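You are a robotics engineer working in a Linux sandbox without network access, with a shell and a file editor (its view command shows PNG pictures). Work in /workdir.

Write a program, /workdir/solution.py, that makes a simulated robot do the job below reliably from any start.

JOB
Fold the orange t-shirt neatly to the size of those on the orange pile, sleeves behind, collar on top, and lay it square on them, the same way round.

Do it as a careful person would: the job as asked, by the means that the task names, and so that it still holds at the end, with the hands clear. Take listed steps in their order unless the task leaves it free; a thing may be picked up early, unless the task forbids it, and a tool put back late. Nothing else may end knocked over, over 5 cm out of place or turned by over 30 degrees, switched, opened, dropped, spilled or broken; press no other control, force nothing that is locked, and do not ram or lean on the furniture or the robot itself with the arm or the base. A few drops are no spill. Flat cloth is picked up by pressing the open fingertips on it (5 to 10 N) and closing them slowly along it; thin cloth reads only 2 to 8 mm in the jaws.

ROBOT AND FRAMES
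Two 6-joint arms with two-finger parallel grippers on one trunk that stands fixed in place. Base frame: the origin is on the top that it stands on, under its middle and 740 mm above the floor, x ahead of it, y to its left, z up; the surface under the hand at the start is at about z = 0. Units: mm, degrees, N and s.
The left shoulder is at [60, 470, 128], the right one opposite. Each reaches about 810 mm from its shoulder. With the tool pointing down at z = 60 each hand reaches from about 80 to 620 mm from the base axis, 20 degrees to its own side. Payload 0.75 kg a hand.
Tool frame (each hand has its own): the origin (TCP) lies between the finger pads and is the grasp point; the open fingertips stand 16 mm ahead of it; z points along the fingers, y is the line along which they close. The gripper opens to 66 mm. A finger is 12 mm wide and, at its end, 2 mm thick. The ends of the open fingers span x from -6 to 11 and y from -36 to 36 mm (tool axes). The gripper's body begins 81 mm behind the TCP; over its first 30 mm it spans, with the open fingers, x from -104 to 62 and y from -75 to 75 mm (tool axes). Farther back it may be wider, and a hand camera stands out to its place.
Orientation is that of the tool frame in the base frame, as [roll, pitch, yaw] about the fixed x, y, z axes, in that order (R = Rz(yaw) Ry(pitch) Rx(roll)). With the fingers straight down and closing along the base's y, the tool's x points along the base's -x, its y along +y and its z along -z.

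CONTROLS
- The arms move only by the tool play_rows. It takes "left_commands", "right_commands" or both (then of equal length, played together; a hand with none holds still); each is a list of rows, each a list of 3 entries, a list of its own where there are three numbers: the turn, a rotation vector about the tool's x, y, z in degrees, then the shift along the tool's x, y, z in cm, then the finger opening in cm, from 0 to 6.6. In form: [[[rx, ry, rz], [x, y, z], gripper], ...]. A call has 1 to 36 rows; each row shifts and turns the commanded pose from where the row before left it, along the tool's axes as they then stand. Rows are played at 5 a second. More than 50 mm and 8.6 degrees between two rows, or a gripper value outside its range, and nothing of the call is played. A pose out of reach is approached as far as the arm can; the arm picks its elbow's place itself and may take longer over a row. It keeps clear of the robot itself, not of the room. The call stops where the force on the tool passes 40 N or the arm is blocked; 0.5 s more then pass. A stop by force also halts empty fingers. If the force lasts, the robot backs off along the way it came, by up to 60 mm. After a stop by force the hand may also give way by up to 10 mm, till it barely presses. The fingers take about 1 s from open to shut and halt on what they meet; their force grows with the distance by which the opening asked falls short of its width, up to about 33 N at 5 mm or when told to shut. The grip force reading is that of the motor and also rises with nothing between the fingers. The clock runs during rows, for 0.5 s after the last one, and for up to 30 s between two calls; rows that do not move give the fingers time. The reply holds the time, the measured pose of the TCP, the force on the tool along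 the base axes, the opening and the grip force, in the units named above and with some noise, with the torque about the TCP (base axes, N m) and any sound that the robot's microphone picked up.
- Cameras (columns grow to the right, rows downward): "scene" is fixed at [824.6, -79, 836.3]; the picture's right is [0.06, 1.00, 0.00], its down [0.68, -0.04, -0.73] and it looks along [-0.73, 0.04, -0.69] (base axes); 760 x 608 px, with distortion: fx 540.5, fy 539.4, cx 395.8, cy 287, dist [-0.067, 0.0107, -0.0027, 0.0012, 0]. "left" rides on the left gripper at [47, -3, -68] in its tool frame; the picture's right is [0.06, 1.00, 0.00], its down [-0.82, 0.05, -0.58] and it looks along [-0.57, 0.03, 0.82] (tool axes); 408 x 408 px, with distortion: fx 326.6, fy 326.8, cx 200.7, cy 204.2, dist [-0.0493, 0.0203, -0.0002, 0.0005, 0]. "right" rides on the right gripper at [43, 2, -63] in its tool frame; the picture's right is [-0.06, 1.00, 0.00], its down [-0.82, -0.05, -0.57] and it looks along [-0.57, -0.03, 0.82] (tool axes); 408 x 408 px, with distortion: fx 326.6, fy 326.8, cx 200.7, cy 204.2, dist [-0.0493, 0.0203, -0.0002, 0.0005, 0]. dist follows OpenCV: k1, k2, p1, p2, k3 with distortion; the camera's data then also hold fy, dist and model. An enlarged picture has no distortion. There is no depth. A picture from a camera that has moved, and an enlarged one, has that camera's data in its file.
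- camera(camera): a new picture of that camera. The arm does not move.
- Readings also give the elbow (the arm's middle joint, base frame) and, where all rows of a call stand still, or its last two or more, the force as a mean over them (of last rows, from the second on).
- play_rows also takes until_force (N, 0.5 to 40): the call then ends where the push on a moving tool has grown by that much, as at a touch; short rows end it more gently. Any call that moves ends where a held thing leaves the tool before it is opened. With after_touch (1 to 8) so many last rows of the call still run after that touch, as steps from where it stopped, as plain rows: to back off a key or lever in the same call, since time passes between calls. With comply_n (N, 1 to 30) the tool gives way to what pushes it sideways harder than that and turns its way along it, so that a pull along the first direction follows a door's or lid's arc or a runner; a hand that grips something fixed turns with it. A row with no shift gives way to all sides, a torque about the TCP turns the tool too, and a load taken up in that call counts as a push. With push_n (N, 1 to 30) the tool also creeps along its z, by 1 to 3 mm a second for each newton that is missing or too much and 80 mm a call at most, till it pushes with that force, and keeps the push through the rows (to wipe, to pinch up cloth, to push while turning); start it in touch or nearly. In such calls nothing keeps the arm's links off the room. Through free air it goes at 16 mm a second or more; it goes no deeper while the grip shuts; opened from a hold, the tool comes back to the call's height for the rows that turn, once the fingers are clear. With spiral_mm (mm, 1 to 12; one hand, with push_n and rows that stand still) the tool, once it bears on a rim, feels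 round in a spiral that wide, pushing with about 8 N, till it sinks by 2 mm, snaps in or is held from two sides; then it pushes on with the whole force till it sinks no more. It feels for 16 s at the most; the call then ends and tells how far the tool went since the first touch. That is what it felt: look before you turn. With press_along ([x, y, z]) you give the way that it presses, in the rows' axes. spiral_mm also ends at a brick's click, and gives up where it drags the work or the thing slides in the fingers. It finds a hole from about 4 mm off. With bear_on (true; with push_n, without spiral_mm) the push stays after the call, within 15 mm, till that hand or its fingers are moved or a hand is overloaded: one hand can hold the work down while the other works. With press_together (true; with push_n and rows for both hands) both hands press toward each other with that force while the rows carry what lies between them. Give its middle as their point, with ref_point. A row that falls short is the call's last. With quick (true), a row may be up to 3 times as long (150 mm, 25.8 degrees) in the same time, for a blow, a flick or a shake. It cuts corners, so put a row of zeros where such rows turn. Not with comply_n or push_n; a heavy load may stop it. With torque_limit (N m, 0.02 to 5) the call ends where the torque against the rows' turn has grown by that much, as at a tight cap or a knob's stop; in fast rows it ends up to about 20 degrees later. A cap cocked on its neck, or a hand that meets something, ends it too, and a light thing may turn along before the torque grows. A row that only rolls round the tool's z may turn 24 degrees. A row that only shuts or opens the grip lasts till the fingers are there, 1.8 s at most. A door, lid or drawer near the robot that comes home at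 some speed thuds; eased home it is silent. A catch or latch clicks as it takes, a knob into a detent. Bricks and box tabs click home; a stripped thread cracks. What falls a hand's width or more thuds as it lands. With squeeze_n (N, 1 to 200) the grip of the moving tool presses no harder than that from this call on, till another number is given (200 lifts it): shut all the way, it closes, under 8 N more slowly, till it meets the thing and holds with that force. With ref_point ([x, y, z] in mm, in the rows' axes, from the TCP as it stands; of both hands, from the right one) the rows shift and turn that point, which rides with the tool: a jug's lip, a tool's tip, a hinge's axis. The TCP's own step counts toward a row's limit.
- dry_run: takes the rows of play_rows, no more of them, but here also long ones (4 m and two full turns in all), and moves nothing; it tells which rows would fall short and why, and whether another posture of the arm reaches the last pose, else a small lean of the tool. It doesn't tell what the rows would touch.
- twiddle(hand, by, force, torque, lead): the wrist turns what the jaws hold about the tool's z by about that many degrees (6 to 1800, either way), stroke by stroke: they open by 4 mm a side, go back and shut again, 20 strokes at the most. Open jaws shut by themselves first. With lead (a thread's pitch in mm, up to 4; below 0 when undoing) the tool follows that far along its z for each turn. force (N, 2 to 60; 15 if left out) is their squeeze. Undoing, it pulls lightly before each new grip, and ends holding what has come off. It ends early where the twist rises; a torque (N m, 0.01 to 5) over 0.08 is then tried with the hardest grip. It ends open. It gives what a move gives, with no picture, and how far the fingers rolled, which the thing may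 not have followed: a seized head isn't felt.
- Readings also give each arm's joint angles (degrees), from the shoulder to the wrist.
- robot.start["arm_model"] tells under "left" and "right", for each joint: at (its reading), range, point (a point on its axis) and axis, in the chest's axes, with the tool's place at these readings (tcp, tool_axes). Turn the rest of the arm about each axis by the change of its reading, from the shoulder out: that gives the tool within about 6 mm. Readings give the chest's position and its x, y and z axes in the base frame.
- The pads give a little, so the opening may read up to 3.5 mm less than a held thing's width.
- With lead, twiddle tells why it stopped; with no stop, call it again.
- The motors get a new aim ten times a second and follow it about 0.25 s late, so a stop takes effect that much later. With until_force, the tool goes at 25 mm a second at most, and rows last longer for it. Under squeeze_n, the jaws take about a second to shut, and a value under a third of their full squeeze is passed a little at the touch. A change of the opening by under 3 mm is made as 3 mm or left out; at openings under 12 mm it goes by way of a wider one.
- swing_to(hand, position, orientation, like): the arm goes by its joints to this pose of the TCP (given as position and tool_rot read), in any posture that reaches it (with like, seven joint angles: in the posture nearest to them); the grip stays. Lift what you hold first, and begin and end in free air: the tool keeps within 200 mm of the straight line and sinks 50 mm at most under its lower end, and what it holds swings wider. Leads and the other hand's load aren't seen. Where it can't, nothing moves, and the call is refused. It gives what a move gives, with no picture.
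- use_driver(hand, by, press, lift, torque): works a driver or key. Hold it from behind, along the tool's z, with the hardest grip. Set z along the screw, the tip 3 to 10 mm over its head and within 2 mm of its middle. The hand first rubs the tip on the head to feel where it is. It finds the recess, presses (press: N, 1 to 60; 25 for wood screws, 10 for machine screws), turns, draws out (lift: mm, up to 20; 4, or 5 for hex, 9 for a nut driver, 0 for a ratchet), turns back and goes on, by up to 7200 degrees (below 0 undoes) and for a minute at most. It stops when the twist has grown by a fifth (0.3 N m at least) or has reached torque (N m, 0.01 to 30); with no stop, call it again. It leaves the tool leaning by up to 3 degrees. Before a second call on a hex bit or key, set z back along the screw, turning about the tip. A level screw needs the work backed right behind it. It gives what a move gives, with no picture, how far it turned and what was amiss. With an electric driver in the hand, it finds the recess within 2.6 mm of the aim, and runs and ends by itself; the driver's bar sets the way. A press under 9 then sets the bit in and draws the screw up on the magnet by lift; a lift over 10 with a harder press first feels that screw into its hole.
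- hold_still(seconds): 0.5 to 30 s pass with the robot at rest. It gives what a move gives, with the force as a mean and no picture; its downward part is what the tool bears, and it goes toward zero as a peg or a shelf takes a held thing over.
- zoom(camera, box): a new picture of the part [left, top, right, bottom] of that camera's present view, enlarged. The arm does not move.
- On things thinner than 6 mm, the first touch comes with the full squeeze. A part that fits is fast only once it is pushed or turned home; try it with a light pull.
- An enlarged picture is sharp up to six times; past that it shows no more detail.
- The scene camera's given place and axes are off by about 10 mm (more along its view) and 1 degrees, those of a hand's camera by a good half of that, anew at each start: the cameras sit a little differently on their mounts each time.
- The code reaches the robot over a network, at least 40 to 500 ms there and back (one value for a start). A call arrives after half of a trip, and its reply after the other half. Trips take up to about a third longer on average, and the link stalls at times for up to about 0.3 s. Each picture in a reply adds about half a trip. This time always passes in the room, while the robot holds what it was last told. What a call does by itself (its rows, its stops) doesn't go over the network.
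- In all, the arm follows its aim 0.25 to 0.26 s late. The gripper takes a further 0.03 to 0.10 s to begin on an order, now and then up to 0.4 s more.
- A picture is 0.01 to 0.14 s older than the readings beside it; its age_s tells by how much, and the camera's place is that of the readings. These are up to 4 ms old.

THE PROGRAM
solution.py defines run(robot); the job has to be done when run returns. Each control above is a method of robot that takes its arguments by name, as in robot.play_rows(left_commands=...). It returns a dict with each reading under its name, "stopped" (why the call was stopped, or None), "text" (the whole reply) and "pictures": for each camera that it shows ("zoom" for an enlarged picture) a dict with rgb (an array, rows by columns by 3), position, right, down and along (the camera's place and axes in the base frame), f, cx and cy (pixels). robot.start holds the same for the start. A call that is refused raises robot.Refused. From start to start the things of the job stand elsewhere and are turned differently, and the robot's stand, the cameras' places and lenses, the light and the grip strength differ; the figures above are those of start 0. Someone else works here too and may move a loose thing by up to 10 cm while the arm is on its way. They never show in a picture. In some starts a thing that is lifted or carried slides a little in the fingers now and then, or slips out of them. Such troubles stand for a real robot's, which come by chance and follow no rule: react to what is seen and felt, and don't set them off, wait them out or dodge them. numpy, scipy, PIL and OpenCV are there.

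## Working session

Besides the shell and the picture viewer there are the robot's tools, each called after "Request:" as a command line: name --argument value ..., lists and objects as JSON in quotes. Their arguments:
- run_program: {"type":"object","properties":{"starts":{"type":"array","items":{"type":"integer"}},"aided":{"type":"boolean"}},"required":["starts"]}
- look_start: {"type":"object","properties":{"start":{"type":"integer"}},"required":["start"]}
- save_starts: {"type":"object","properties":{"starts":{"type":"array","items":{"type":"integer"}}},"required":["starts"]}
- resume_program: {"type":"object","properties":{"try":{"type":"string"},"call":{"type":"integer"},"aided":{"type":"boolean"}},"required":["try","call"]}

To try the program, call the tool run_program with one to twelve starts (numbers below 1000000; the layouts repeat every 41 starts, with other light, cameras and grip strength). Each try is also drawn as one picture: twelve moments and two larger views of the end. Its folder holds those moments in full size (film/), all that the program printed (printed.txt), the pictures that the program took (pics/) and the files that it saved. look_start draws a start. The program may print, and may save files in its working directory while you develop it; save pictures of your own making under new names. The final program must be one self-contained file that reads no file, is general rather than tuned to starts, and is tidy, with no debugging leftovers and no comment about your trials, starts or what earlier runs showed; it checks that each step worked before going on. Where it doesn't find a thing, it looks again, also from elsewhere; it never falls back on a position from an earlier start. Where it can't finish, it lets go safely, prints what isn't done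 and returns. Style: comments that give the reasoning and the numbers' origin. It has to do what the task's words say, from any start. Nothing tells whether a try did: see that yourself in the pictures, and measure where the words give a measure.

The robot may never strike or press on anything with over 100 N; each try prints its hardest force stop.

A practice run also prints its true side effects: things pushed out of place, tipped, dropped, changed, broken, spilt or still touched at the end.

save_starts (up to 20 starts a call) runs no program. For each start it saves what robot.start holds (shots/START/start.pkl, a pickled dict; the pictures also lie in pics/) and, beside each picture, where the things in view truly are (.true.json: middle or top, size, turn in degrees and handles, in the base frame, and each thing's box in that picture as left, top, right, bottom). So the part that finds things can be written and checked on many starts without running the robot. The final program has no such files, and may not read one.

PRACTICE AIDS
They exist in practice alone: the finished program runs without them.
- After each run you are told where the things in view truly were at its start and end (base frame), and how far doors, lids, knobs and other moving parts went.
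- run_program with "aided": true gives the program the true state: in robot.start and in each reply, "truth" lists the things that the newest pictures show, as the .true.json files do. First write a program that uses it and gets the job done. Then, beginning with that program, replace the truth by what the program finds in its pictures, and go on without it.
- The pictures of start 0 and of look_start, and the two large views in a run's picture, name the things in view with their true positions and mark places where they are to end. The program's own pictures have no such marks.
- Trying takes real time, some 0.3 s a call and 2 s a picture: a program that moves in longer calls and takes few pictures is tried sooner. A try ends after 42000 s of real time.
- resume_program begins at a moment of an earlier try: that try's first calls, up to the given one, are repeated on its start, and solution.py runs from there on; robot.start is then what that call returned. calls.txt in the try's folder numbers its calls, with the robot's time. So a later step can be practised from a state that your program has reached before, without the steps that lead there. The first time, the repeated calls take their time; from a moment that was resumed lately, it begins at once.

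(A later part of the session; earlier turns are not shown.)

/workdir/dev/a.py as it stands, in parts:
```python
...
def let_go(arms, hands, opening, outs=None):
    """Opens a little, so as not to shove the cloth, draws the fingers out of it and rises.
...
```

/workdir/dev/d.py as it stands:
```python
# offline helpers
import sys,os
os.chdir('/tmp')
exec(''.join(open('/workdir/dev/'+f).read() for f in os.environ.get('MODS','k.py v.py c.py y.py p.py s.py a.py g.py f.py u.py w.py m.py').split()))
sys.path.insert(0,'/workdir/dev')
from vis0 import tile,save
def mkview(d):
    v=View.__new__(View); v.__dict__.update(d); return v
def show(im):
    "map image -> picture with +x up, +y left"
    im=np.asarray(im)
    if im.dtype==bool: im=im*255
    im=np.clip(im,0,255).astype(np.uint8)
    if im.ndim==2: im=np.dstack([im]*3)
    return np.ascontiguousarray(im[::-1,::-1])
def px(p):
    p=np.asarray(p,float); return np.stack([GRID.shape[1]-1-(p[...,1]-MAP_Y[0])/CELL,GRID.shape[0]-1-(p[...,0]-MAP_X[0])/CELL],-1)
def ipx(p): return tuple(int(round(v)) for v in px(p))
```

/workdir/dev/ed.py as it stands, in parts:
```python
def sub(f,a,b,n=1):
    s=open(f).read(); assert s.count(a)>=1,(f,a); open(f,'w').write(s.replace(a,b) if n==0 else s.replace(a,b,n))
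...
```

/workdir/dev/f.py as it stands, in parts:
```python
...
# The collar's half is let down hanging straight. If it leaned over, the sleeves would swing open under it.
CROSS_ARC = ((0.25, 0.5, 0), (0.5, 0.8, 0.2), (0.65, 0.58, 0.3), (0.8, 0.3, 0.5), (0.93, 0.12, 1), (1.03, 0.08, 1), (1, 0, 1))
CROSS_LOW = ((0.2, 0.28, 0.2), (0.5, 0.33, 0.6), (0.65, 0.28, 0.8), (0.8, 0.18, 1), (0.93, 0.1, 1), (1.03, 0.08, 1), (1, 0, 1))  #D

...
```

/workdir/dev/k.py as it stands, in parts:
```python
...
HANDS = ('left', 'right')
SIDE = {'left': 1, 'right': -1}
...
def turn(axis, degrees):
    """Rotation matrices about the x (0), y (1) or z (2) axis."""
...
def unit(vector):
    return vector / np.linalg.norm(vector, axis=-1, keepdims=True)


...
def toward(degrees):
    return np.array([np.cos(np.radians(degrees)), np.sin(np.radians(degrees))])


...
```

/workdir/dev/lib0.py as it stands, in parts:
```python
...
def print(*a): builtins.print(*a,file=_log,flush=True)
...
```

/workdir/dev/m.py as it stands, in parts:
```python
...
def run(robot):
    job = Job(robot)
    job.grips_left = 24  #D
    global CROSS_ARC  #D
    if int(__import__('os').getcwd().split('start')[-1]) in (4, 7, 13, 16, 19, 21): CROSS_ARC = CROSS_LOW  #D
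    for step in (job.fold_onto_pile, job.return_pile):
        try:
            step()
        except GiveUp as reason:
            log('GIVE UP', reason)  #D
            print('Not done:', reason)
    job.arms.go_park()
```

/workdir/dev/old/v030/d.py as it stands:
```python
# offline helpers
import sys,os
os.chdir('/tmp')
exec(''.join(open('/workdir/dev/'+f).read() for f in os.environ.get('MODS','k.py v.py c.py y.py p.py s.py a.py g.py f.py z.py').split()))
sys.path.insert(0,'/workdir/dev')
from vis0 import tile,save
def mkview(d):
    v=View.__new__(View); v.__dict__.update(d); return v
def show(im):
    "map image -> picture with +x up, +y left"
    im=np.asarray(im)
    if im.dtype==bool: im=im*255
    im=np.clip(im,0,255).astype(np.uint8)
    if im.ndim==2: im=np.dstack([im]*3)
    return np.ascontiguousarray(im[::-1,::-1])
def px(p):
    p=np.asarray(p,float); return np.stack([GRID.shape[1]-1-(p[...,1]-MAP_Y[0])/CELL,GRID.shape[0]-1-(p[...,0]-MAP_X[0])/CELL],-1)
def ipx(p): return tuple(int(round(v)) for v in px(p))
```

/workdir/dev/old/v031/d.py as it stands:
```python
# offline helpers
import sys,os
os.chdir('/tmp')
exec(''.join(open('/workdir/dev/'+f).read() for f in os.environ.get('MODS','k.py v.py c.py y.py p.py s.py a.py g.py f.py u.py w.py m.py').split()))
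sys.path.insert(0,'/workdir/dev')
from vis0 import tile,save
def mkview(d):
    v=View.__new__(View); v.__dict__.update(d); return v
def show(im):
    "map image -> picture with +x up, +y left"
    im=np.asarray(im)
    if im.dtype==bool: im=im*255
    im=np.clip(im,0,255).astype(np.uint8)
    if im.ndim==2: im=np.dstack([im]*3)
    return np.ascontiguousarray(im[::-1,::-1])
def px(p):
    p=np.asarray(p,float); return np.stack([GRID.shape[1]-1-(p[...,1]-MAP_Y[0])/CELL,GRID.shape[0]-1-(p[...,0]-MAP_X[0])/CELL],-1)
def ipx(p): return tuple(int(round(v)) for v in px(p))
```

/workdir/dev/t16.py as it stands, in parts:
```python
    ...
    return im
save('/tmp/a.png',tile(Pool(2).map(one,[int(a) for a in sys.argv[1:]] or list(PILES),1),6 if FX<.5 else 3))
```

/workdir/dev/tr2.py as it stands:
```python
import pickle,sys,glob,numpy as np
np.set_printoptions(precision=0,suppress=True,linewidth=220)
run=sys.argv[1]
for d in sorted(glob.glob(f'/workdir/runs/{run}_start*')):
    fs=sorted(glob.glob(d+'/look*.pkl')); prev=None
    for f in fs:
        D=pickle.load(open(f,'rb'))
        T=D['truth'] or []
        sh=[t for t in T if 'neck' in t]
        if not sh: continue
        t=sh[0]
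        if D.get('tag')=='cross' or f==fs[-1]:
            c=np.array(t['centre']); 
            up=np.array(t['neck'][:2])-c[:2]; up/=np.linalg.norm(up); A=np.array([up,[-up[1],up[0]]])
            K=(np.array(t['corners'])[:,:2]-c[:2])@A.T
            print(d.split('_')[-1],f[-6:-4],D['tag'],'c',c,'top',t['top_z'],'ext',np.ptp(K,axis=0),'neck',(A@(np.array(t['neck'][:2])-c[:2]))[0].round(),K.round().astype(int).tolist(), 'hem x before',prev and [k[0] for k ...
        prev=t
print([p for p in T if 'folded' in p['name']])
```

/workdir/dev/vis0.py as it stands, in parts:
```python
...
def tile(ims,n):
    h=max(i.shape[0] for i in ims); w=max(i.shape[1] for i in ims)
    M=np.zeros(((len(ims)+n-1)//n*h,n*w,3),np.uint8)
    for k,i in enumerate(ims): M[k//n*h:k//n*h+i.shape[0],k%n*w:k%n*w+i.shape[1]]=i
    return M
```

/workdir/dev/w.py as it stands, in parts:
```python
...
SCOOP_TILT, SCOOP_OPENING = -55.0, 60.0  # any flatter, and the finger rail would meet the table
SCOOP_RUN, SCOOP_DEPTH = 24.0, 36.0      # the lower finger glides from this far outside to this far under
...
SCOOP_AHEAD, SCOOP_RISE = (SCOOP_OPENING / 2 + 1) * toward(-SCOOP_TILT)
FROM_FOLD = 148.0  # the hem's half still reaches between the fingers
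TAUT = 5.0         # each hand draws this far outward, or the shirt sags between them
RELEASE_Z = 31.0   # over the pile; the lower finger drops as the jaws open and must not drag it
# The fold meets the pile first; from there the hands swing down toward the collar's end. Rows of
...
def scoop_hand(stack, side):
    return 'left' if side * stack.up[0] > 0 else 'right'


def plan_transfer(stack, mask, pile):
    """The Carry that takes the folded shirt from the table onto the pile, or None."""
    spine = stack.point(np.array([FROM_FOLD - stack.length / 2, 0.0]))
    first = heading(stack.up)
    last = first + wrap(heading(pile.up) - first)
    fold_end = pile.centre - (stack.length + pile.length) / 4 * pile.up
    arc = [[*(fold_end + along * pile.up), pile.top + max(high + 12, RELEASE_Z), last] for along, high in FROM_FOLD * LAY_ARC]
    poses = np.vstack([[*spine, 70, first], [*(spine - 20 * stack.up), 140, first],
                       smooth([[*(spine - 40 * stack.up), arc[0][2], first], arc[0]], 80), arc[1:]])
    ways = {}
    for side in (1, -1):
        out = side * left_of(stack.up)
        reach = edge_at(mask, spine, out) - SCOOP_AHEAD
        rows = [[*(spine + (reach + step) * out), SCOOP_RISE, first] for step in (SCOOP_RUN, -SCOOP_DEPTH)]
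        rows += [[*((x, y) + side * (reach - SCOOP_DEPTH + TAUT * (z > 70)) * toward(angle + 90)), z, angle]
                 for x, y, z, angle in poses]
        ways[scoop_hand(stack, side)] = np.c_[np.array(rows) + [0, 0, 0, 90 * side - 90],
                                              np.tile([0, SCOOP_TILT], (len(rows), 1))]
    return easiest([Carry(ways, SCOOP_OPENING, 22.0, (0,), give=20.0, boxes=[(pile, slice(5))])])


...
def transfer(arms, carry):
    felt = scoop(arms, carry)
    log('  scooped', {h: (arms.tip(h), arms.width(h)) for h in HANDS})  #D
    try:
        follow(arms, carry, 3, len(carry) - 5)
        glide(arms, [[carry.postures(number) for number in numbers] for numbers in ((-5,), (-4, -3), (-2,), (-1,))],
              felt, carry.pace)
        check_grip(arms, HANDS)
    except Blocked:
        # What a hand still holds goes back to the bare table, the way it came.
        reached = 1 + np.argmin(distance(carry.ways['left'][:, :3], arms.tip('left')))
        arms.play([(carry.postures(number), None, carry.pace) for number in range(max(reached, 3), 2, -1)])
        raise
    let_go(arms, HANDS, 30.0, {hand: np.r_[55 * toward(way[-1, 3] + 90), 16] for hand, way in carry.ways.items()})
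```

```bash
cd /workdir/dev
cat r.py; cat e22.py; cat build.sh; cat y.py; grep -n "" ../runs/034_start3/calls.txt | sed -n '1,5p;225,290p' | cut -c1-110
```

```text
def restore(robot, path, start, z=None):
    """Debug only: a Job from a stored look."""
    D = pickle.load(open(path, 'rb')); S = pickle.load(open('/workdir/shots/%d/start.pkl' % (start % 41), 'rb'))
    class Fake: pass
    fake = Fake(); fake.start = S
    job = Job(fake)
    job.arms.robot = job.eyes.robot = robot
    job.arms.reply = robot.start
    job.arms.commanded = D['commanded']
    job.arms.opening = {h: 66.0 for h in HANDS}
    job.eyes.errors = D['errors']; job.arms.offset = {h: D['errors'][h][:6] for h in HANDS}
    stack = lambda d: Stack(**{k: d[k] for k in ('centre', 'up', 'width', 'length', 'top')})
    job.far_edge = D["edge"]; job.set_pile(stack(D['pile'])); job.tag = 'restored'
    if D.get('home'): job.home = stack(D['home'])
    if 'free' in D: FREE_Y[:] = D['free']
    def mk(d):
        v = View.__new__(View); v.__dict__.update(d); return v
    job.table = TableMap([mk(d) for d in D['views']], z or D.get('z', CLOTH_Z), pile=job.pile)
    job.mask = pieces(job.table.orange & ~polygon_mask(job.pile.corners(14)))[0]
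    return job


PEEK = True
def run(robot):
    global FROM_FOLD, SCOOP_DEPTH
    FROM_FOLD, SCOOP_DEPTH = 148.0, 36.0
    job = restore(robot, '/workdir/runs/031_start2/look11.pkl', 2)
    job.pile = job.pile.at(job.pile.pose)
    stack = job.folded_shirt()
    def planned(pile):
        return abs(pile.centre[1]) < 130 and plan_transfer(stack, job.mask, pile)
    job.slide_pile(planned, partial(job.haul_to, stack), most=8)
    job.tag = 'transfer'
    job.attempt(transfer, planned(job.pile))
    job.mask = np.zeros_like(job.mask)
    job.pile = job.pile.at(job.pile.pose); job.pile.top += FOLDED_TOP
    job.measure_pile(job.pile)
    job.arms.go_park()
    job.eyes.take('scene')
    side_views(job)


def side_views(job):
    for hand in HANDS:
        o = job.eyes.outlooks[hand]
        c = lifted(job.pile.centre, 60.0)
        rays = unit(c - o.places)
        score = o.quality(lifted(job.pile.corners(), 60.0)).min(1) > 0
        cost = np.where(score, -rays[:, 2] + distance(o.places, c) / 1500, 9)
        job.eyes.take_from(hand, o.joints[cost.argmin()])
        job.arms.go_park(hand)
#!/bin/bash
# usage: build.sh files...   (concatenates into solution.py)
cd /workdir/dev; cat "$@" > ../solution.py; python -m py_compile ../solution.py && wc -l ../solution.py


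# ---------------------------------------------------------------------------
# Looking
# ---------------------------------------------------------------------------

class Outlooks:
    """Many postures in which a hand's camera looks down at the table."""

    def __init__(self, hand, arms, picture):
        tcp, axes = arms.read_pose(hand)
        view = View(picture, hand, {})
        mount, mount_axes = (view.position - tcp) @ axes, axes.T @ view.axes
        x, y, z, bearing, slant, roll = np.random.default_rng(0).uniform(
            (40, -200, 270, 0, 0, 0), (680, 480, 600, 360, 42, 360), (24000, 6)).T
        places = np.c_[x, SIDE[hand] * y, z]
        camera_axes = turn(2, bearing) @ turn(1, 180 - slant) @ turn(2, roll)
        tool = camera_axes @ mount_axes.T
        q = inverse(hand, places - tool @ mount, tool)
        good = np.nonzero((q[:, 2] > 34) & (q[:, 4] > 22) & (np.abs(q[:, 3]) < 85) & (np.abs(q[:, 5]) < 150))[0]
        good = good[allowed(hand, q[good]) & (fingertip(hand, q[good])[:, 2] > 180)]
        self.joints, self.places, self.axes = q[good], places[good], camera_axes[good]

    def quality(self, points):
        """How well each posture shows each point: 0 where hidden, up to 1 from straight above."""
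        rays = points - self.places[:, None]
        x, y, depth = np.moveaxis(rays @ self.axes, -1, 0)
        x, y = x / np.maximum(depth, 1), y / np.maximum(depth, 1)
        # The picture spans 0.62 focal lengths to each side; the rest is left for the pose's errors.
        shown = (np.maximum(np.abs(x), np.abs(y)) < 0.56) & ~behind_fingers(1.15 * x, y + 0.04)
        return shown * (-unit(rays)[..., 2])**2


class Eyes:
    def __init__(self, robot, arms):
        self.robot, self.arms = robot, arms
        self.errors = {camera: np.zeros(12) for camera in CAMERAS}
        self.outlooks = {hand: Outlooks(hand, arms, robot.start['pictures'][hand]) for hand in HANDS}

    def take(self, camera):
        readings = {hand: self.arms.read_joints(hand) for hand in HANDS}
        return View(self.robot.camera(camera=camera)['pictures'][camera], camera, readings).correct(self.errors)

    def take_from(self, hand, q):
        """A picture from this posture, or None if the arm cannot get there."""
        if self.arms.route(hand, q) is None:
            self.arms.go_park(other(hand))
        with suppress(Blocked):
            if self.arms.travel(hand, q):
                # The picture is up to 0.14 s older than the camera's place, so the arm has to be at rest.
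                self.arms.play([({hand: q}, None, ROW_MM)])
                return self.take(hand)
        return None

    def ranked_outlooks(self, points):
        """(score, hand, posture), best first; a short way there counts a little."""
        points = points[::1 + len(points) // 120]
        found = []
        for hand in HANDS:
            outlooks = self.outlooks[hand]
            shown = outlooks.quality(points).mean(1)
            scores = shown * (1 - np.abs(outlooks.joints - self.arms.aim(hand)).max(1) / 1500)
            found += [(scores[i], hand, outlooks.joints[i]) for i in np.argsort(-scores)[:6] if shown[i] > 0]
        return sorted(found, key=lambda entry: -entry[0])

    def view_of(self, points):
        """A new picture that shows as much of these points as one picture can, or None."""
        for _, hand, q in self.ranked_outlooks(points):
            if view := self.take_from(hand, q):
                return view
        return None

    def fill(self, table, wanted, most):
        """Adds views to the map until the cells that wanted(table) asks for are seen well."""
        for _ in range(most):
            missing = grown(wanted(table) & ~table.well_seen, -4)
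            if area(missing) < 200:
                break
            view = self.view_of(lifted(GRID[missing], table.z))
            if view is None:
                break
            table.add(view)
            if area(missing & table.well_seen) < 0.1 * area(missing):
                break
        return table

    def varied_views(self, hand, centres, count, seed):
        """Views of the cloth from postures as unlike each other as can be, which tells the errors apart."""
        outlooks = self.outlooks[hand]
        ring = np.array([70 * toward(angle) for angle in range(0, 360, 45)])
        shown = [(outlooks.quality(lifted(centre + ring, FEATURE_Z)) > 0.45).all(1)
                 & (distance(outlooks.places, lifted(centre, FEATURE_Z)) < 520) for centre in centres]
        candidates = outlooks.joints[np.any(shown, 0)]
        if not len(candidates):
            return []
        scaled = candidates / (candidates.std(0) + 5)
        chosen = [seed % len(candidates)]
        while len(chosen) < count:
            chosen.append(int(np.argmax(distance(scaled[:, None], scaled[chosen]).min(1))))
        views = []
        while chosen:
            nearest = min(chosen, key=lambda i: np.abs(candidates[i] - self.arms.aim(hand)).max())
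            chosen.remove(nearest)
            views.append(self.take_from(hand, candidates[nearest]))
        self.arms.go_park(hand)
        return [view for view in views if view]


def other(hand):
    return HANDS[hand == 'left']
1:1 3.9 s play_rows
2:2 5.3 s play_rows
3:3 5.5 s camera
4:4 9.1 s play_rows
5:5 9.9 s play_rows
225:225 472.2 s play_rows
226:226 478.1 s play_rows
227:227 483.8 s play_rows
228:228 485.7 s play_rows
229:229 490.4 s play_rows
230:230 495.1 s play_rows
231:231 498.6 s play_rows
232:232 499.5 s play_rows
233:233 499.7 s camera
234:234 501.6 s play_rows
235:235 502.4 s play_rows
236:236 502.6 s camera
237:237 506.7 s play_rows
238:238 512.3 s play_rows
239:239 513.1 s play_rows
240:240 513.3 s camera
241:241 515.0 s play_rows
242:242 515.9 s play_rows
243:243 516.1 s camera
244:244 518.4 s play_rows
245:245 519.2 s play_rows
246:246 519.4 s camera
247:247 525.7 s play_rows
248:248 531.2 s play_rows
249:249 532.1 s play_rows
250:250 532.3 s camera
251:251 533.8 s play_rows
252:252 534.7 s play_rows
253:253 534.9 s camera
254:254 546.9 s play_rows
255:255 548.8 s play_rows
256:256 550.0 s play_rows
257:257 551.3 s play_rows
258:258 553.0 s play_rows
259:259 554.7 s play_rows
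260:260 555.6 s play_rows
261:261 557.2 s play_rows
262:262 560.3 s play_rows
263:263 566.3 s play_rows
264:264 567.2 s play_rows
265:265 567.3 s camera
266:266 573.2 s play_rows
267:267 575.1 s play_rows
268:268 576.4 s play_rows
269:269 577.8 s play_rows
270:270 579.2 s play_rows
271:271 580.7 s play_rows
272:272 582.2 s play_rows
273:273 583.1 s play_rows
274:274 584.8 s play_rows
275:275 586.8 s play_rows
276:276 592.0 s play_rows
277:277 592.9 s play_rows
278:278 593.1 s camera
279:279 595.1 s play_rows
280:280 596.0 s play_rows
281:281 596.2 s camera
282:282 599.9 s play_rows
283:283 602.0 s play_rows
284:284 603.3 s play_rows
285:285 604.5 s play_rows
286:286 606.2 s play_rows
287:287 607.9 s play_rows
288:288 608.8 s play_rows
289:289 610.5 s play_rows
290:290 613.6 s play_rows
```

```bash
cd /workdir/dev; cat v.py s.py
```

```text
# ---------------------------------------------------------------------------
# Pictures and the map of the table
# ---------------------------------------------------------------------------

CELL = 2.0                     # mm a map cell
MAP_X, MAP_Y = (-200.0, 780.0), (-720.0, 720.0)
CLOTH_Z = 3.0                  # height of cloth that lies flat
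# What the left of the open fingers may hide in a hand's picture, in focal lengths from its middle.
FINGER_SHADOW = np.array([[-0.7, -0.19], [-0.35, -0.32], [-0.26, -0.2], [-0.26, 0.0], [-0.44, 0.7], [-0.7, 0.7]])


def plane_grid(x_range, y_range, cell):
    return np.stack(np.meshgrid(np.arange(*x_range, cell), np.arange(*y_range, cell), indexing='ij'), -1)


GRID = plane_grid(MAP_X, MAP_Y, CELL).astype(np.float32)


def lifted(points, z):
    points = np.asarray(points)
    return np.concatenate([points, np.full(points.shape[:-1] + (1,), z, points.dtype)], -1)


def map_value(image, points):
    """A map's values at points of the table, interpolated."""
    cells = (np.asarray(points, float) - (MAP_X[0], MAP_Y[0])) / CELL
    return ndimage.map_coordinates(image, np.moveaxis(cells, -1, 0), order=1, mode='nearest', output=float)


def disc(mm):
    size = 2 * int(round(mm / CELL)) + 1
    return cv2.getStructuringElement(cv2.MORPH_ELLIPSE, (size, size))


def grown(mask, mm):
    change = cv2.dilate if mm > 0 else cv2.erode
    return change(mask.astype(np.uint8), disc(abs(mm))) > 0


def signed_distance(mask):
    """Distance in mm to the mask's outline, below 0 inside."""
    inside, outside = (cv2.distanceTransform(m.astype(np.uint8), cv2.DIST_L2, 5) for m in (mask, ~mask))
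    return CELL * np.where(mask, 0.5 - inside, outside - 0.5)


def polygon_mask(corners):
    cells = (np.asarray(corners) - (MAP_X[0], MAP_Y[0])) / CELL
    mask = np.zeros(GRID.shape[:2], np.uint8)
    return cv2.fillPoly(mask, [np.round(16 * cells[:, ::-1]).astype(np.int32)], 1, shift=4) > 0


def outline(mask):
    """The points of a mask's outline, in order."""
    contours, _ = cv2.findContours(mask.astype(np.uint8), cv2.RETR_EXTERNAL, cv2.CHAIN_APPROX_NONE)
    cells = max(contours, key=len)[:, 0]
    return GRID[cells[:, 1], cells[:, 0]].astype(float)


def area(mask):
    return float(mask.sum()) * CELL**2


def is_orange(rgb):
    """By the ratios of the colours, so that neither light nor shade matters. Overexposed, it turns yellow."""
    red, green, blue = np.moveaxis(cv2.GaussianBlur(rgb, (0, 0), 0.8).astype(np.float32), -1, 0)
    return (red - blue > 0.25 * (red + blue) + 5) & (green > 0.4 * red) & (green < np.where(red > 235, 256, 0.88 * red))


def behind_fingers(x, y):
    """Whether the open fingers may hide the direction (x, y, 1) of a hand's camera."""
    edge = np.interp(y, FINGER_SHADOW[1:5, 1], FINGER_SHADOW[1:5, 0])
    top = np.interp(-np.abs(x), FINGER_SHADOW[:2, 0], FINGER_SHADOW[:2, 1])
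    return (-np.abs(x) < edge) & (y > top)


class View:
    """A picture with its camera's place, which calibration may correct."""

    def __init__(self, picture, camera, readings):
        self.rgb, self.camera, self.readings = picture['rgb'], camera, readings
        self.focal = np.array([picture['f'], picture.get('fy', picture['f'])])
        self.middle = np.array([picture['cx'], picture['cy']])
        self.bend = np.array(picture.get('dist', np.zeros(5)), float)
        self.given_position = np.array(picture['position'], float)
        self.given_axes = np.array([picture['right'], picture['down'], picture['along']], float).T
        self.position, self.axes = self.given_position, self.given_axes
        self.joints = dict(readings)

    def corrected(self, errors):
        """The camera's place for its errors: six joint offsets, a turn and a shift on the mount."""
        slip = Rotation.from_rotvec(errors[6:9], degrees=True).as_matrix()
        if self.camera not in HANDS:
            return self.given_position + self.given_axes @ errors[9:], self.given_axes @ slip
        _, _, tcp, axes = forward(self.camera, self.readings[self.camera] + np.array([np.zeros(6), errors[:6]]))
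        change = axes[1] @ axes[0].T
        position = tcp[1] + change @ (self.given_position + self.given_axes @ errors[9:] - tcp[0])
        return position, change @ self.given_axes @ slip

    def correct(self, errors):
        self.position, self.axes = self.corrected(errors[self.camera])
        self.joints = {hand: self.readings[hand] + errors[hand][:6] for hand in HANDS}
        return self

    def pixels(self, points):
        """Where points of the room show; far off the picture for those that cannot show."""
        local = (points - self.position.astype(points.dtype)) @ self.axes.astype(points.dtype)
        depth = np.maximum(local[..., 2], 1)
        x, y = local[..., 0] / depth, local[..., 1] / depth
        k1, k2, p1, p2 = map(float, self.bend[:4])
        r2 = np.minimum(x * x + y * y, 4)
        scale = 1 + k1 * r2 + k2 * r2 * r2
        bent = np.stack([x * scale + 2 * p1 * x * y + p2 * (r2 + 2 * x * x),
                         y * scale + p1 * (r2 + 2 * y * y) + 2 * p2 * x * y], -1)
        return np.where((r2 < 1.5)[..., None], bent * self.focal + self.middle, -1e4).astype(np.float32)

    def sample(self, image, points):
        at = self.pixels(points)
        return cv2.remap(image, at[..., 0], at[..., 1], cv2.INTER_LINEAR)

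    def unhidden(self):
        """1 for the pixels that the robot does not cover, else 0."""
        rows, columns = self.rgb.shape[:2]
        clear = np.zeros((rows, columns), np.uint8)
        clear[2:-2, 2:-2] = 1
        if self.camera in HANDS:
            x, y = np.moveaxis((plane_grid((0, columns), (0, rows), 1) - self.middle) / self.focal, -1, 0)
            clear[behind_fingers(x, y).T] = 0
        parts = [([0, 0, z], POLE_RADIUS - 6) for z in range(90, 560, 12)]
        parts += [([0, 0, z], POLE_FOOT_RADIUS - 8) for z in (30, 60)] + [([0, 0, 620], POLE_HEAD[1])]
        for hand in HANDS:
            elbow = forward(hand, self.joints[hand])[0]
            parts += [(point, ARM_BALL) for point in between(SHOULDER[hand], elbow)]
            parts += [(SHOULDER[hand] - [0, 0, down], 70) for down in (0, 70)]
            if hand != self.camera:
                parts += zip(balls(hand, self.joints[hand]), BALL_RADII + 8)
                parts.append((fingertip(hand, self.joints[hand]), 42))
        for centre, radius in parts:
            centre = np.array(centre, float)
            depth = (centre - self.position) @ self.axes[:, 2]
            at = self.pixels(centre)
            if depth > radius and at[0] > -1e3:
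                cv2.circle(clear, (int(at[0]), int(at[1])), int(self.focal[0] * radius / depth), 0, -1)
        return clear


class TableMap:
    """The views laid onto a level plane and averaged; steep and near views count most."""

    def __init__(self, views=(), z=CLOTH_Z, pile=None):
        self.z, self.pile, self.views = z, pile, []
        self.weight = np.zeros(GRID.shape[:2], np.float32)
        self.sums = np.zeros(GRID.shape[:2] + (4,), np.float32)
        for view in views:
            self.add(view)

    def add(self, view):
        points = lifted(GRID, self.z)
        clear = view.unhidden()
        if self.pile is not None:
            box = view.pixels(self.pile.box(margin=3))
            if box.min() > -1e3:
                cv2.fillConvexPoly(clear, cv2.convexHull(box.astype(np.int32)), 0)
        reach = distance(points, view.position).astype(np.float32)
        weight = (view.sample(clear.astype(np.float32), points) > 0.99) * (
            (view.position[2] - self.z) / reach)**8 * (400 / reach)**2
        layers = np.dstack([view.rgb, is_orange(view.rgb)]).astype(np.float32)
        self.weight += weight
        self.sums += weight[..., None] * view.sample(layers, points)
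        self.views.append(view)

    @property
    def known(self):
        return self.weight > 0.01

    @property
    def well_seen(self):
        """Seen from less than about 40 degrees off the vertical."""
        return self.weight > 0.06

    @property
    def colour(self):
        return self.sums[..., :3] / np.maximum(self.weight, 1e-9)[..., None]

    @property
    def orange(self):
        return self.known & (self.sums[..., 3] > 0.5 * self.weight)

    def far_edge(self):
        """The x at which the light table top ends, at the dark floor or at a dark back rail;
        where neither shows, it goes on as far as the arms reach."""
        grey = np.where(self.known & ~grown(self.orange, 25), self.colour.mean(-1), np.nan)
        grey = grey[:, np.abs(GRID[0, :, 1]) < 340]
        step = int(16 / CELL)
        ratios = grey[step:] / grey[:-step]
        seen = np.isfinite(ratios).sum(1)
        drops = ((ratios < 0.82).sum(1) > 0.5 * seen) & (seen > 30) & (GRID[step:, 0, 0] > 160)
        return float(GRID[step:, 0, 0][drops][0]) if drops.any() else 700.0


# ---------------------------------------------------------------------------
# How the shirt lies
# ---------------------------------------------------------------------------

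# Half of the flat shirt's outline, measured on a map: x from the hem to the collar, y across.
HEM, ARMPIT, CUFF_LOW, CUFF_TOP, SHOULDER_SEAM, NECK_SIDE, NECK = HALF_OUTLINE = np.array(
    [[0, 157], [252, 159], [248, 200], [332, 246], [390, 140], [432, 53], [418, 0]], float)
PATTERN = np.vstack([HALF_OUTLINE, HALF_OUTLINE[-2::-1] * (1, -1)])
PATTERN_DISTANCE = signed_distance(polygon_mask(PATTERN))
PATTERN_MIDDLE = middle_of(PATTERN_DISTANCE < 0)


def mirrored(point, side):
    return point * np.array([1, side])


class Lie:
    """The pattern on the table; what would lie beyond a straight fold is turned over it."""

    def __init__(self, x, y, angle, fold_angle=0.0, fold_at=5000.0):
        self.origin, self.angle = np.array([x, y]), angle
        self.up = toward(angle)
        self.axes = np.array([self.up, left_of(self.up)])
        self.normal, self.fold_at = toward(fold_angle), fold_at
        self.match = 0.0

    def on_pattern(self, points):
        return (points - self.origin) @ self.axes.T + PATTERN_MIDDLE

    def unfolded(self, pattern_points):
        return (pattern_points - PATTERN_MIDDLE) @ self.axes + self.origin

    def beyond(self, points):
        return (points - self.origin) @ self.normal - self.fold_at

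    def turned_over(self, points):
        return points - 2 * self.beyond(points)[..., None] * self.normal

    def on_table(self, pattern_points):
        points = self.unfolded(pattern_points)
        return np.where(self.beyond(points)[..., None] > 0, self.turned_over(points), points)

    def layer_distances(self, points):
        return [map_value(PATTERN_DISTANCE, self.on_pattern(at)) for at in (points, self.turned_over(points))]

    def outline_distance(self, points):
        return np.maximum(np.minimum(*self.layer_distances(points)), self.beyond(points))

    def is_free(self, pattern_point):
        """Whether this corner has no other layer over or under it, or lies at the fold's end."""
        point = self.on_table(pattern_point[None])
        return max(self.layer_distances(point))[0] > 12 or abs(self.beyond(point)[0]) < 35


def fit_lie(mask, guesses):
    """The Lie that matches the mask best, refined from each of the guesses of its numbers."""
    near = grown(mask, 70)[::4, ::4]
    points, seen = GRID[::4, ::4][near].astype(float), signed_distance(mask)[::4, ::4][near]
    lies = []
    for numbers in guesses:
        for band in (25, 8):
            numbers = least_squares(lambda n: np.tanh(Lie(*n).outline_distance(points) / band) - np.tanh(seen / band),
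                                    numbers, x_scale='jac', max_nfev=12, diff_step=None).x
        lie = Lie(*numbers)
        covered = lie.outline_distance(points) < 0
        lie.match = (covered & (seen < 0)).sum() / (covered | (seen < 0)).sum()
        lies.append(lie)
    return max(lies, key=lambda lie: lie.match)


def flat_lie(mask):
    return fit_lie(mask, [[*middle_of(mask), angle] for angle in range(0, 360, 45)])


class Folds:
    """The shapes of the pattern folded once in every way, to compare a mask with."""

    def __init__(self):
        # Points behind a fold that runs along the y axis, with the shape's middle at y = 0.
        self.points = plane_grid((-495, 0), (-330, 331), 10).reshape(-1, 2).astype(float)
        self.numbers, shapes = [], []
        for angle in range(0, 360, 6):
            reach = ((PATTERN - PATTERN_MIDDLE) @ toward(-angle)).max()
            for depth in np.arange(0, reach + 12, 12):
                covered = Lie(-depth, 0, angle, 0, depth).outline_distance(self.points) < 0
                shift = -self.points[covered, 1].mean()
                self.numbers.append((depth, shift, angle))
                shapes.append(Lie(-depth, shift, angle, 0, depth).outline_distance(self.points) < 0)
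        self.shapes = np.array(shapes, np.float32)

    def lie(self, mask):
        """A fold shows as a long edge of the mask's hull."""
        hull = cv2.approxPolyDP(cv2.convexHull(outline(mask).astype(np.float32)), 14, True)[:, 0].astype(float)
        edges = sorted(zip(hull, np.roll(hull, -1, 0)), key=lambda edge: -distance(*edge))[:4]
        middle, guesses = middle_of(mask), []
        for a, b in edges:
            normal = left_of(unit(b - a))
            normal *= np.sign((a - middle) @ normal)
            axes = np.array([normal, left_of(normal)])
            foot = middle + normal * np.percentile((outline(mask) - middle) @ normal, 90)
            seen = (map_value(mask, foot + self.points @ axes) > 0.5).astype(np.float32)
            common = self.shapes @ seen
            matches = common / (self.shapes.sum(1) + seen.sum() - common)
            for n in np.argsort(-matches)[:2]:
                depth, shift, angle = self.numbers[n]
                guesses.append((matches[n], [*(foot + np.array([-depth, shift]) @ axes),
                                             angle + heading(normal), heading(normal), depth]))
        return fit_lie(mask, [numbers for _, numbers in sorted(guesses, key=lambda guess: -guess[0])[:4]])
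```

```bash
cd /workdir/runs; ls 034_start18/film 034_start13/film 034_start4/film 034_start16/film; python - <<'E'
import cv2,glob,numpy as np
ims=[]
for f in ['034_start3/film/08_441s.png','034_start3/film/09_608s.png']+[sorted(glob.glob(f'034_start{s}/film/*'))[i] for s in (18,4,16,15,10) for i in (8,9)]:
    im=cv2.imread(f); im=cv2.resize(im,(640,512),interpolation=cv2.INTER_AREA if im.shape[1]>640 else cv2.INTER_CUBIC); cv2.putText(im,f,(3,14),0,.5,(0,0,255),1); ims.append(im)
print(cv2.imread(f).shape)
cv2.imwrite('/tmp/a.png',np.vstack([np.hstack(ims[i:i+3]) for i in range(0,12,3)]))
E
```

```text
034_start13/film:
00_0s.png
01_32s.png
02_79s.png
03_108s.png
04_172s.png
05_249s.png
06_356s.png
07_490s.png
08_682s.png
09_805s.png
10_945s.png
11_1073s.png

034_start16/film:
00_0s.png
01_33s.png
02_56s.png
03_100s.png
04_124s.png
05_187s.png
06_232s.png
07_334s.png
08_421s.png
09_584s.png
10_684s.png
11_787s.png

034_start18/film:
00_0s.png
01_20s.png
02_55s.png
03_86s.png
04_117s.png
05_168s.png
06_250s.png
07_308s.png
08_386s.png
09_487s.png
10_671s.png
11_775s.png

034_start4/film:
00_0s.png
01_20s.png
02_61s.png
03_92s.png
04_124s.png
05_173s.png
06_255s.png
07_329s.png
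08_410s.png
09_508s.png
10_706s.png
11_810s.png
(400, 640, 3)
```

View /tmp/a.png

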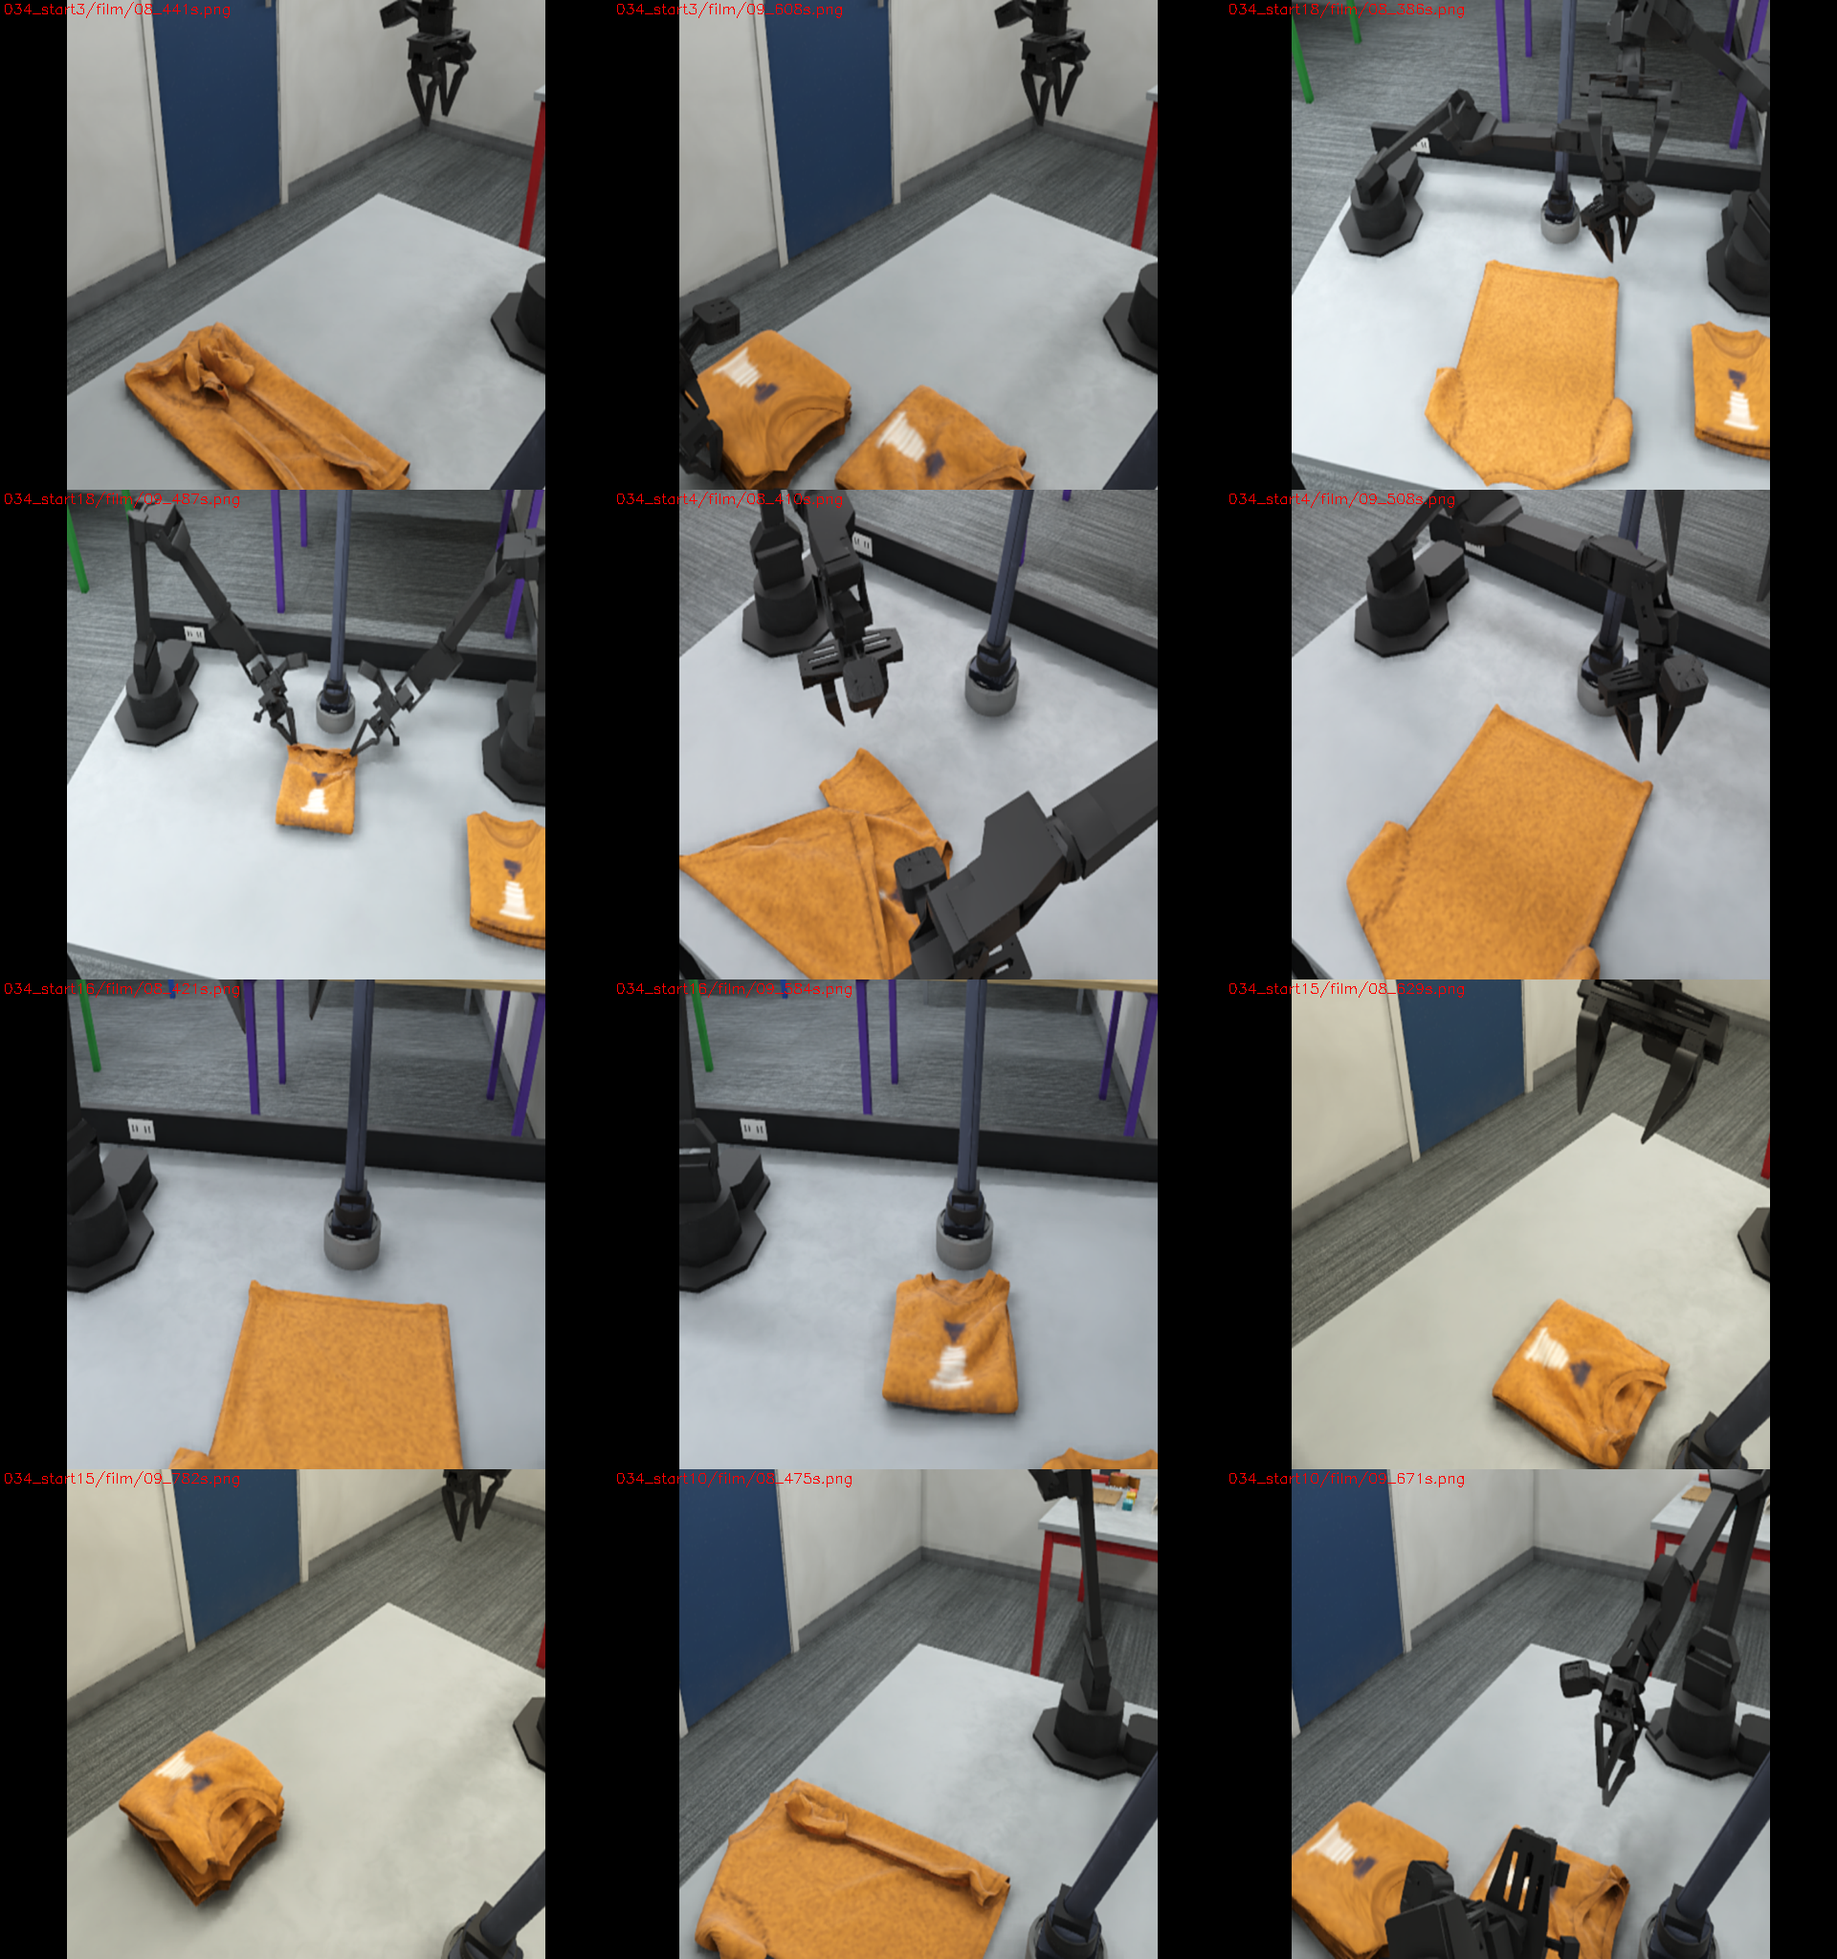

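```bash
cd /workdir/dev; grep -E "^LOOK 8|shoulders" ../runs/034_start18/log.txt | cut -c1-150; grep -n "camera" ../runs/034_start18/calls.txt | awk '$2>440 && $2<500'; cat ed.py
python - <<'E'
from ed import *
sub('f.py',"CROSS_ARC = ((0.25, 0.5, 0), (0.5, 0.8, 0.2), (0.65, 0.58, 0.3), (0.8, 0.3, 0.5), (0.93, 0.12, 1), (1.03, 0.08, 1), (1, 0, 1))\n",
 "CROSS_ARC = ((0.25, 0.52, 0), (0.5, 0.95, 0.2), (0.65, 0.7, 0.3), (0.8, 0.42, 0.5), (0.93, 0.17, 1), (1.02, 0.08, 1), (1, 0, 1))\n")
s=open('f.py').read()
s=''.join(l for l in s.splitlines(True) if not l.startswith('CROSS_LOW'))
open('f.py','w').write(s)
s=open('m.py').read()
s=''.join(l for l in s.splitlines(True) if 'CROSS_ARC' not in l)
open('m.py','w').write(s)
sub('w.py',"""        rows = [[*(spine + (reach + step) * out), SCOOP_RISE, first] for step in (SCOOP_RUN, -SCOOP_DEPTH)]
        rows += [[*((x, y) + side * (reach - SCOOP_DEPTH + TAUT * (z > 70)) * toward(angle + 90)), z, angle]
                 for x, y, z, angle in poses]
        ways[scoop_hand(stack, side)] = np.c_[np.array(rows) + [0, 0, 0, 90 * side - 90],
                                              np.tile([0, SCOOP_TILT], (len(rows), 1))]
""","""        rows = [[*(spine + (reach + step) * out), SCOOP_RISE, *scooping(first, side, 0.0)] for step in (SCOOP_RUN, -SCOOP_DEPTH)]
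        rows += [[*((x, y) + side * (reach - SCOOP_DEPTH + TAUT * (z > 70)) * toward(angle + 90)), z,
                  *scooping(angle, side, COLLAR_UP * (z > 70))] for x, y, z, angle in poses]
        ways[scoop_hand(stack, side)] = np.array(rows)
""")
sub('w.py',"""def plan_transfer(""","""def scooping(up, side, pitch):
    \"\"\"Heading, lean and tilt of the hand at this side of a shirt that slopes up by pitch toward its collar.\"\"\"
    swerve, tilt, lean = Rotation.from_matrix(turn(1, -side * pitch) @ turn(0, SCOOP_TILT)).as_euler('ZXY', degrees=True)
    return up + 90 * side - 90 + swerve, -lean, tilt


def plan_transfer(""")
sub('w.py',"TAUT = 5.0         # each hand draws this far outward, or the shirt sags between them\n","TAUT = 11.0        # each hand draws this far outward, or the shirt sags between them\nCOLLAR_UP = 30.0   # degrees; held level, the collar's end droops and is tucked under as it lands\n")
sub('w.py',"""    let_go(arms, HANDS, 30.0, {hand: np.r_[55 * toward(way[-1, 3] + 90), 16] for hand, way in carry.ways.items()})""",
"""    across = unit(carry.ways['left'][-1, :2] - carry.ways['right'][-1, :2])
    let_go(arms, HANDS, 30.0, {hand: np.r_[55 * SIDE[hand] * across, 16] for hand in HANDS})""")
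E
cat t17.py; cat t14.py
```

```text
LOOK 8 side-1 2 t 466.1 02:57 [([345.0, -5.0, 9.0], 35.0, 0.49)]
  shoulders [np.float64(225.0), np.float64(223.0)] [117.9 -11.8] 1.215550318162994 [array([77., 84., 84., 85., 84., 85., 88.]), array([76., 85., 85., 
212:212 462.0 s camera
215:215 466.4 s camera
def sub(f,a,b,n=1):
    s=open(f).read(); assert s.count(a)>=1,(f,a); open(f,'w').write(s.replace(a,b) if n==0 else s.replace(a,b,n))
def span(f,a,b,new):
    s=open(f).read(); i=s.index(a); j=s.index(b,i) if b else len(s); open(f,'w').write(s[:i]+new+s[j:])
import os
os.environ['MODS']='k.py v.py c.py y.py p.py s.py a.py g.py f.py u.py w.py m.py'
exec(open('/workdir/dev/d.py').read())
from multiprocessing import Pool
def one(a):
    fx,x=a
    st=Stack(np.array([fx-114.,0]),toward(180),186,228,36); m=polygon_mask(st.corners()); out=[]
    for y in (0,40,80,120,160):
        out.append(''.join('#' if plan_transfer(st,m,Stack(np.array([x,y*1.]),toward(180+d),180,224,42)) else '.' for d in (-30,-20,-10,0,10,20)))
    return '%s %s'%(a,' '.join(out))
print('\n'.join(Pool(2).map(one,[(fx,x) for fx in (300,315) for x in (425,440,455,470,485,500,515)])))
import os
os.environ['MODS']='k.py v.py c.py y.py p.py s.py a.py g.py f.py u.py w.py m.py'
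exec(open('/workdir/dev/d.py').read())
from multiprocessing import Pool
pile=Stack(np.array([300.,300]),toward(170),180,224,42)
def one(a):
    global FOLD_X
    hx,fx,y,ang=a; FOLD_X=fx
    lie=Lie(*((hx,y)+PATTERN_MIDDLE[0]*toward(ang)),ang); out=[]; t=time.time()
    c=plan_cross_fold(lie,[lie.unfolded(np.array([425.,s*68])) for s in (1,-1)],224)
    if not c: return '%s X --'%(a,)
    for h in HANDS:
        ax=forward(h,c.paths[h])[3]; out.append('z%s y%s'%((100*ax[-1][:,2]).round().astype(int),(100*ax[-1][:,1]).round().astype(int)))
    return '%s X%.2f lean %d %s %.1fs'%(a,c.strain,abs(c.ways['left'][0,4]),' '.join(out),time.time()-t)
print('\n'.join(Pool(2).map(one,[(hx,fx,y,a) for hx,fx in ((75,285),(100,295),(100,305),(120,315),(120,325)) for y,a in ((0,0),(20,0),(0,6),(15,-6))])))
```

```bash
cd /workdir/dev; export OMP_NUM_THREADS=1; sed -i 's/^def one(a):/def one(a):\n    global COLLAR_UP\n    COLLAR_UP=a[0]; a=(305,a[1])/; s/for fx in (300,315) for x in (425,440,455,470,485,500,515)/for fx in (0,20,30,40) for x in (430,445,460,475,490)/' t17.py; time python t17.py
```

```text
(305, 430) .##### .####. .####. ####.. ###...
(305, 445) ..###. .####. .###.. .###.. ###...
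(305, 460) ..###. ..###. .###.. .##... .##...
(305, 475) ..###. ..##.. .###.. .##... .#....
(305, 490) ...#.. ..##.. ..#... .##... ......
(305, 430) ..###. ..##.. .###.. .##... .##...
(305, 445) ..###. ..##.. ..##.. .##... .##...
(305, 460) ...#.. ..##.. ..#... ..#... ......
(305, 475) ...#.. ...... ..#... ..#... ......
(305, 490) ...#.. ...... ...... ...... ......
(305, 430) ...#.. ..##.. ..##.. ..#... ..#...
(305, 445) ...#.. ...... ..#... ..#... ......
(305, 460) ...#.. ...#.. ...... ..#... ......
(305, 475) ...... ...... ...... ...... ......
(305, 490) ...... ...... ...... ...... ......
(305, 430) ...#.. ...... ...... ..#... ......
(305, 445) ...... ...... ...... ...... ......
(305, 460) ...#.. ...... ...... ...... ......
(305, 475) ...... ...... ...... ...... ......
(305, 490) ...... ...... ...... ...... ......
real	0m3.969s
user	0m6.831s
sys	0m0.128s
```

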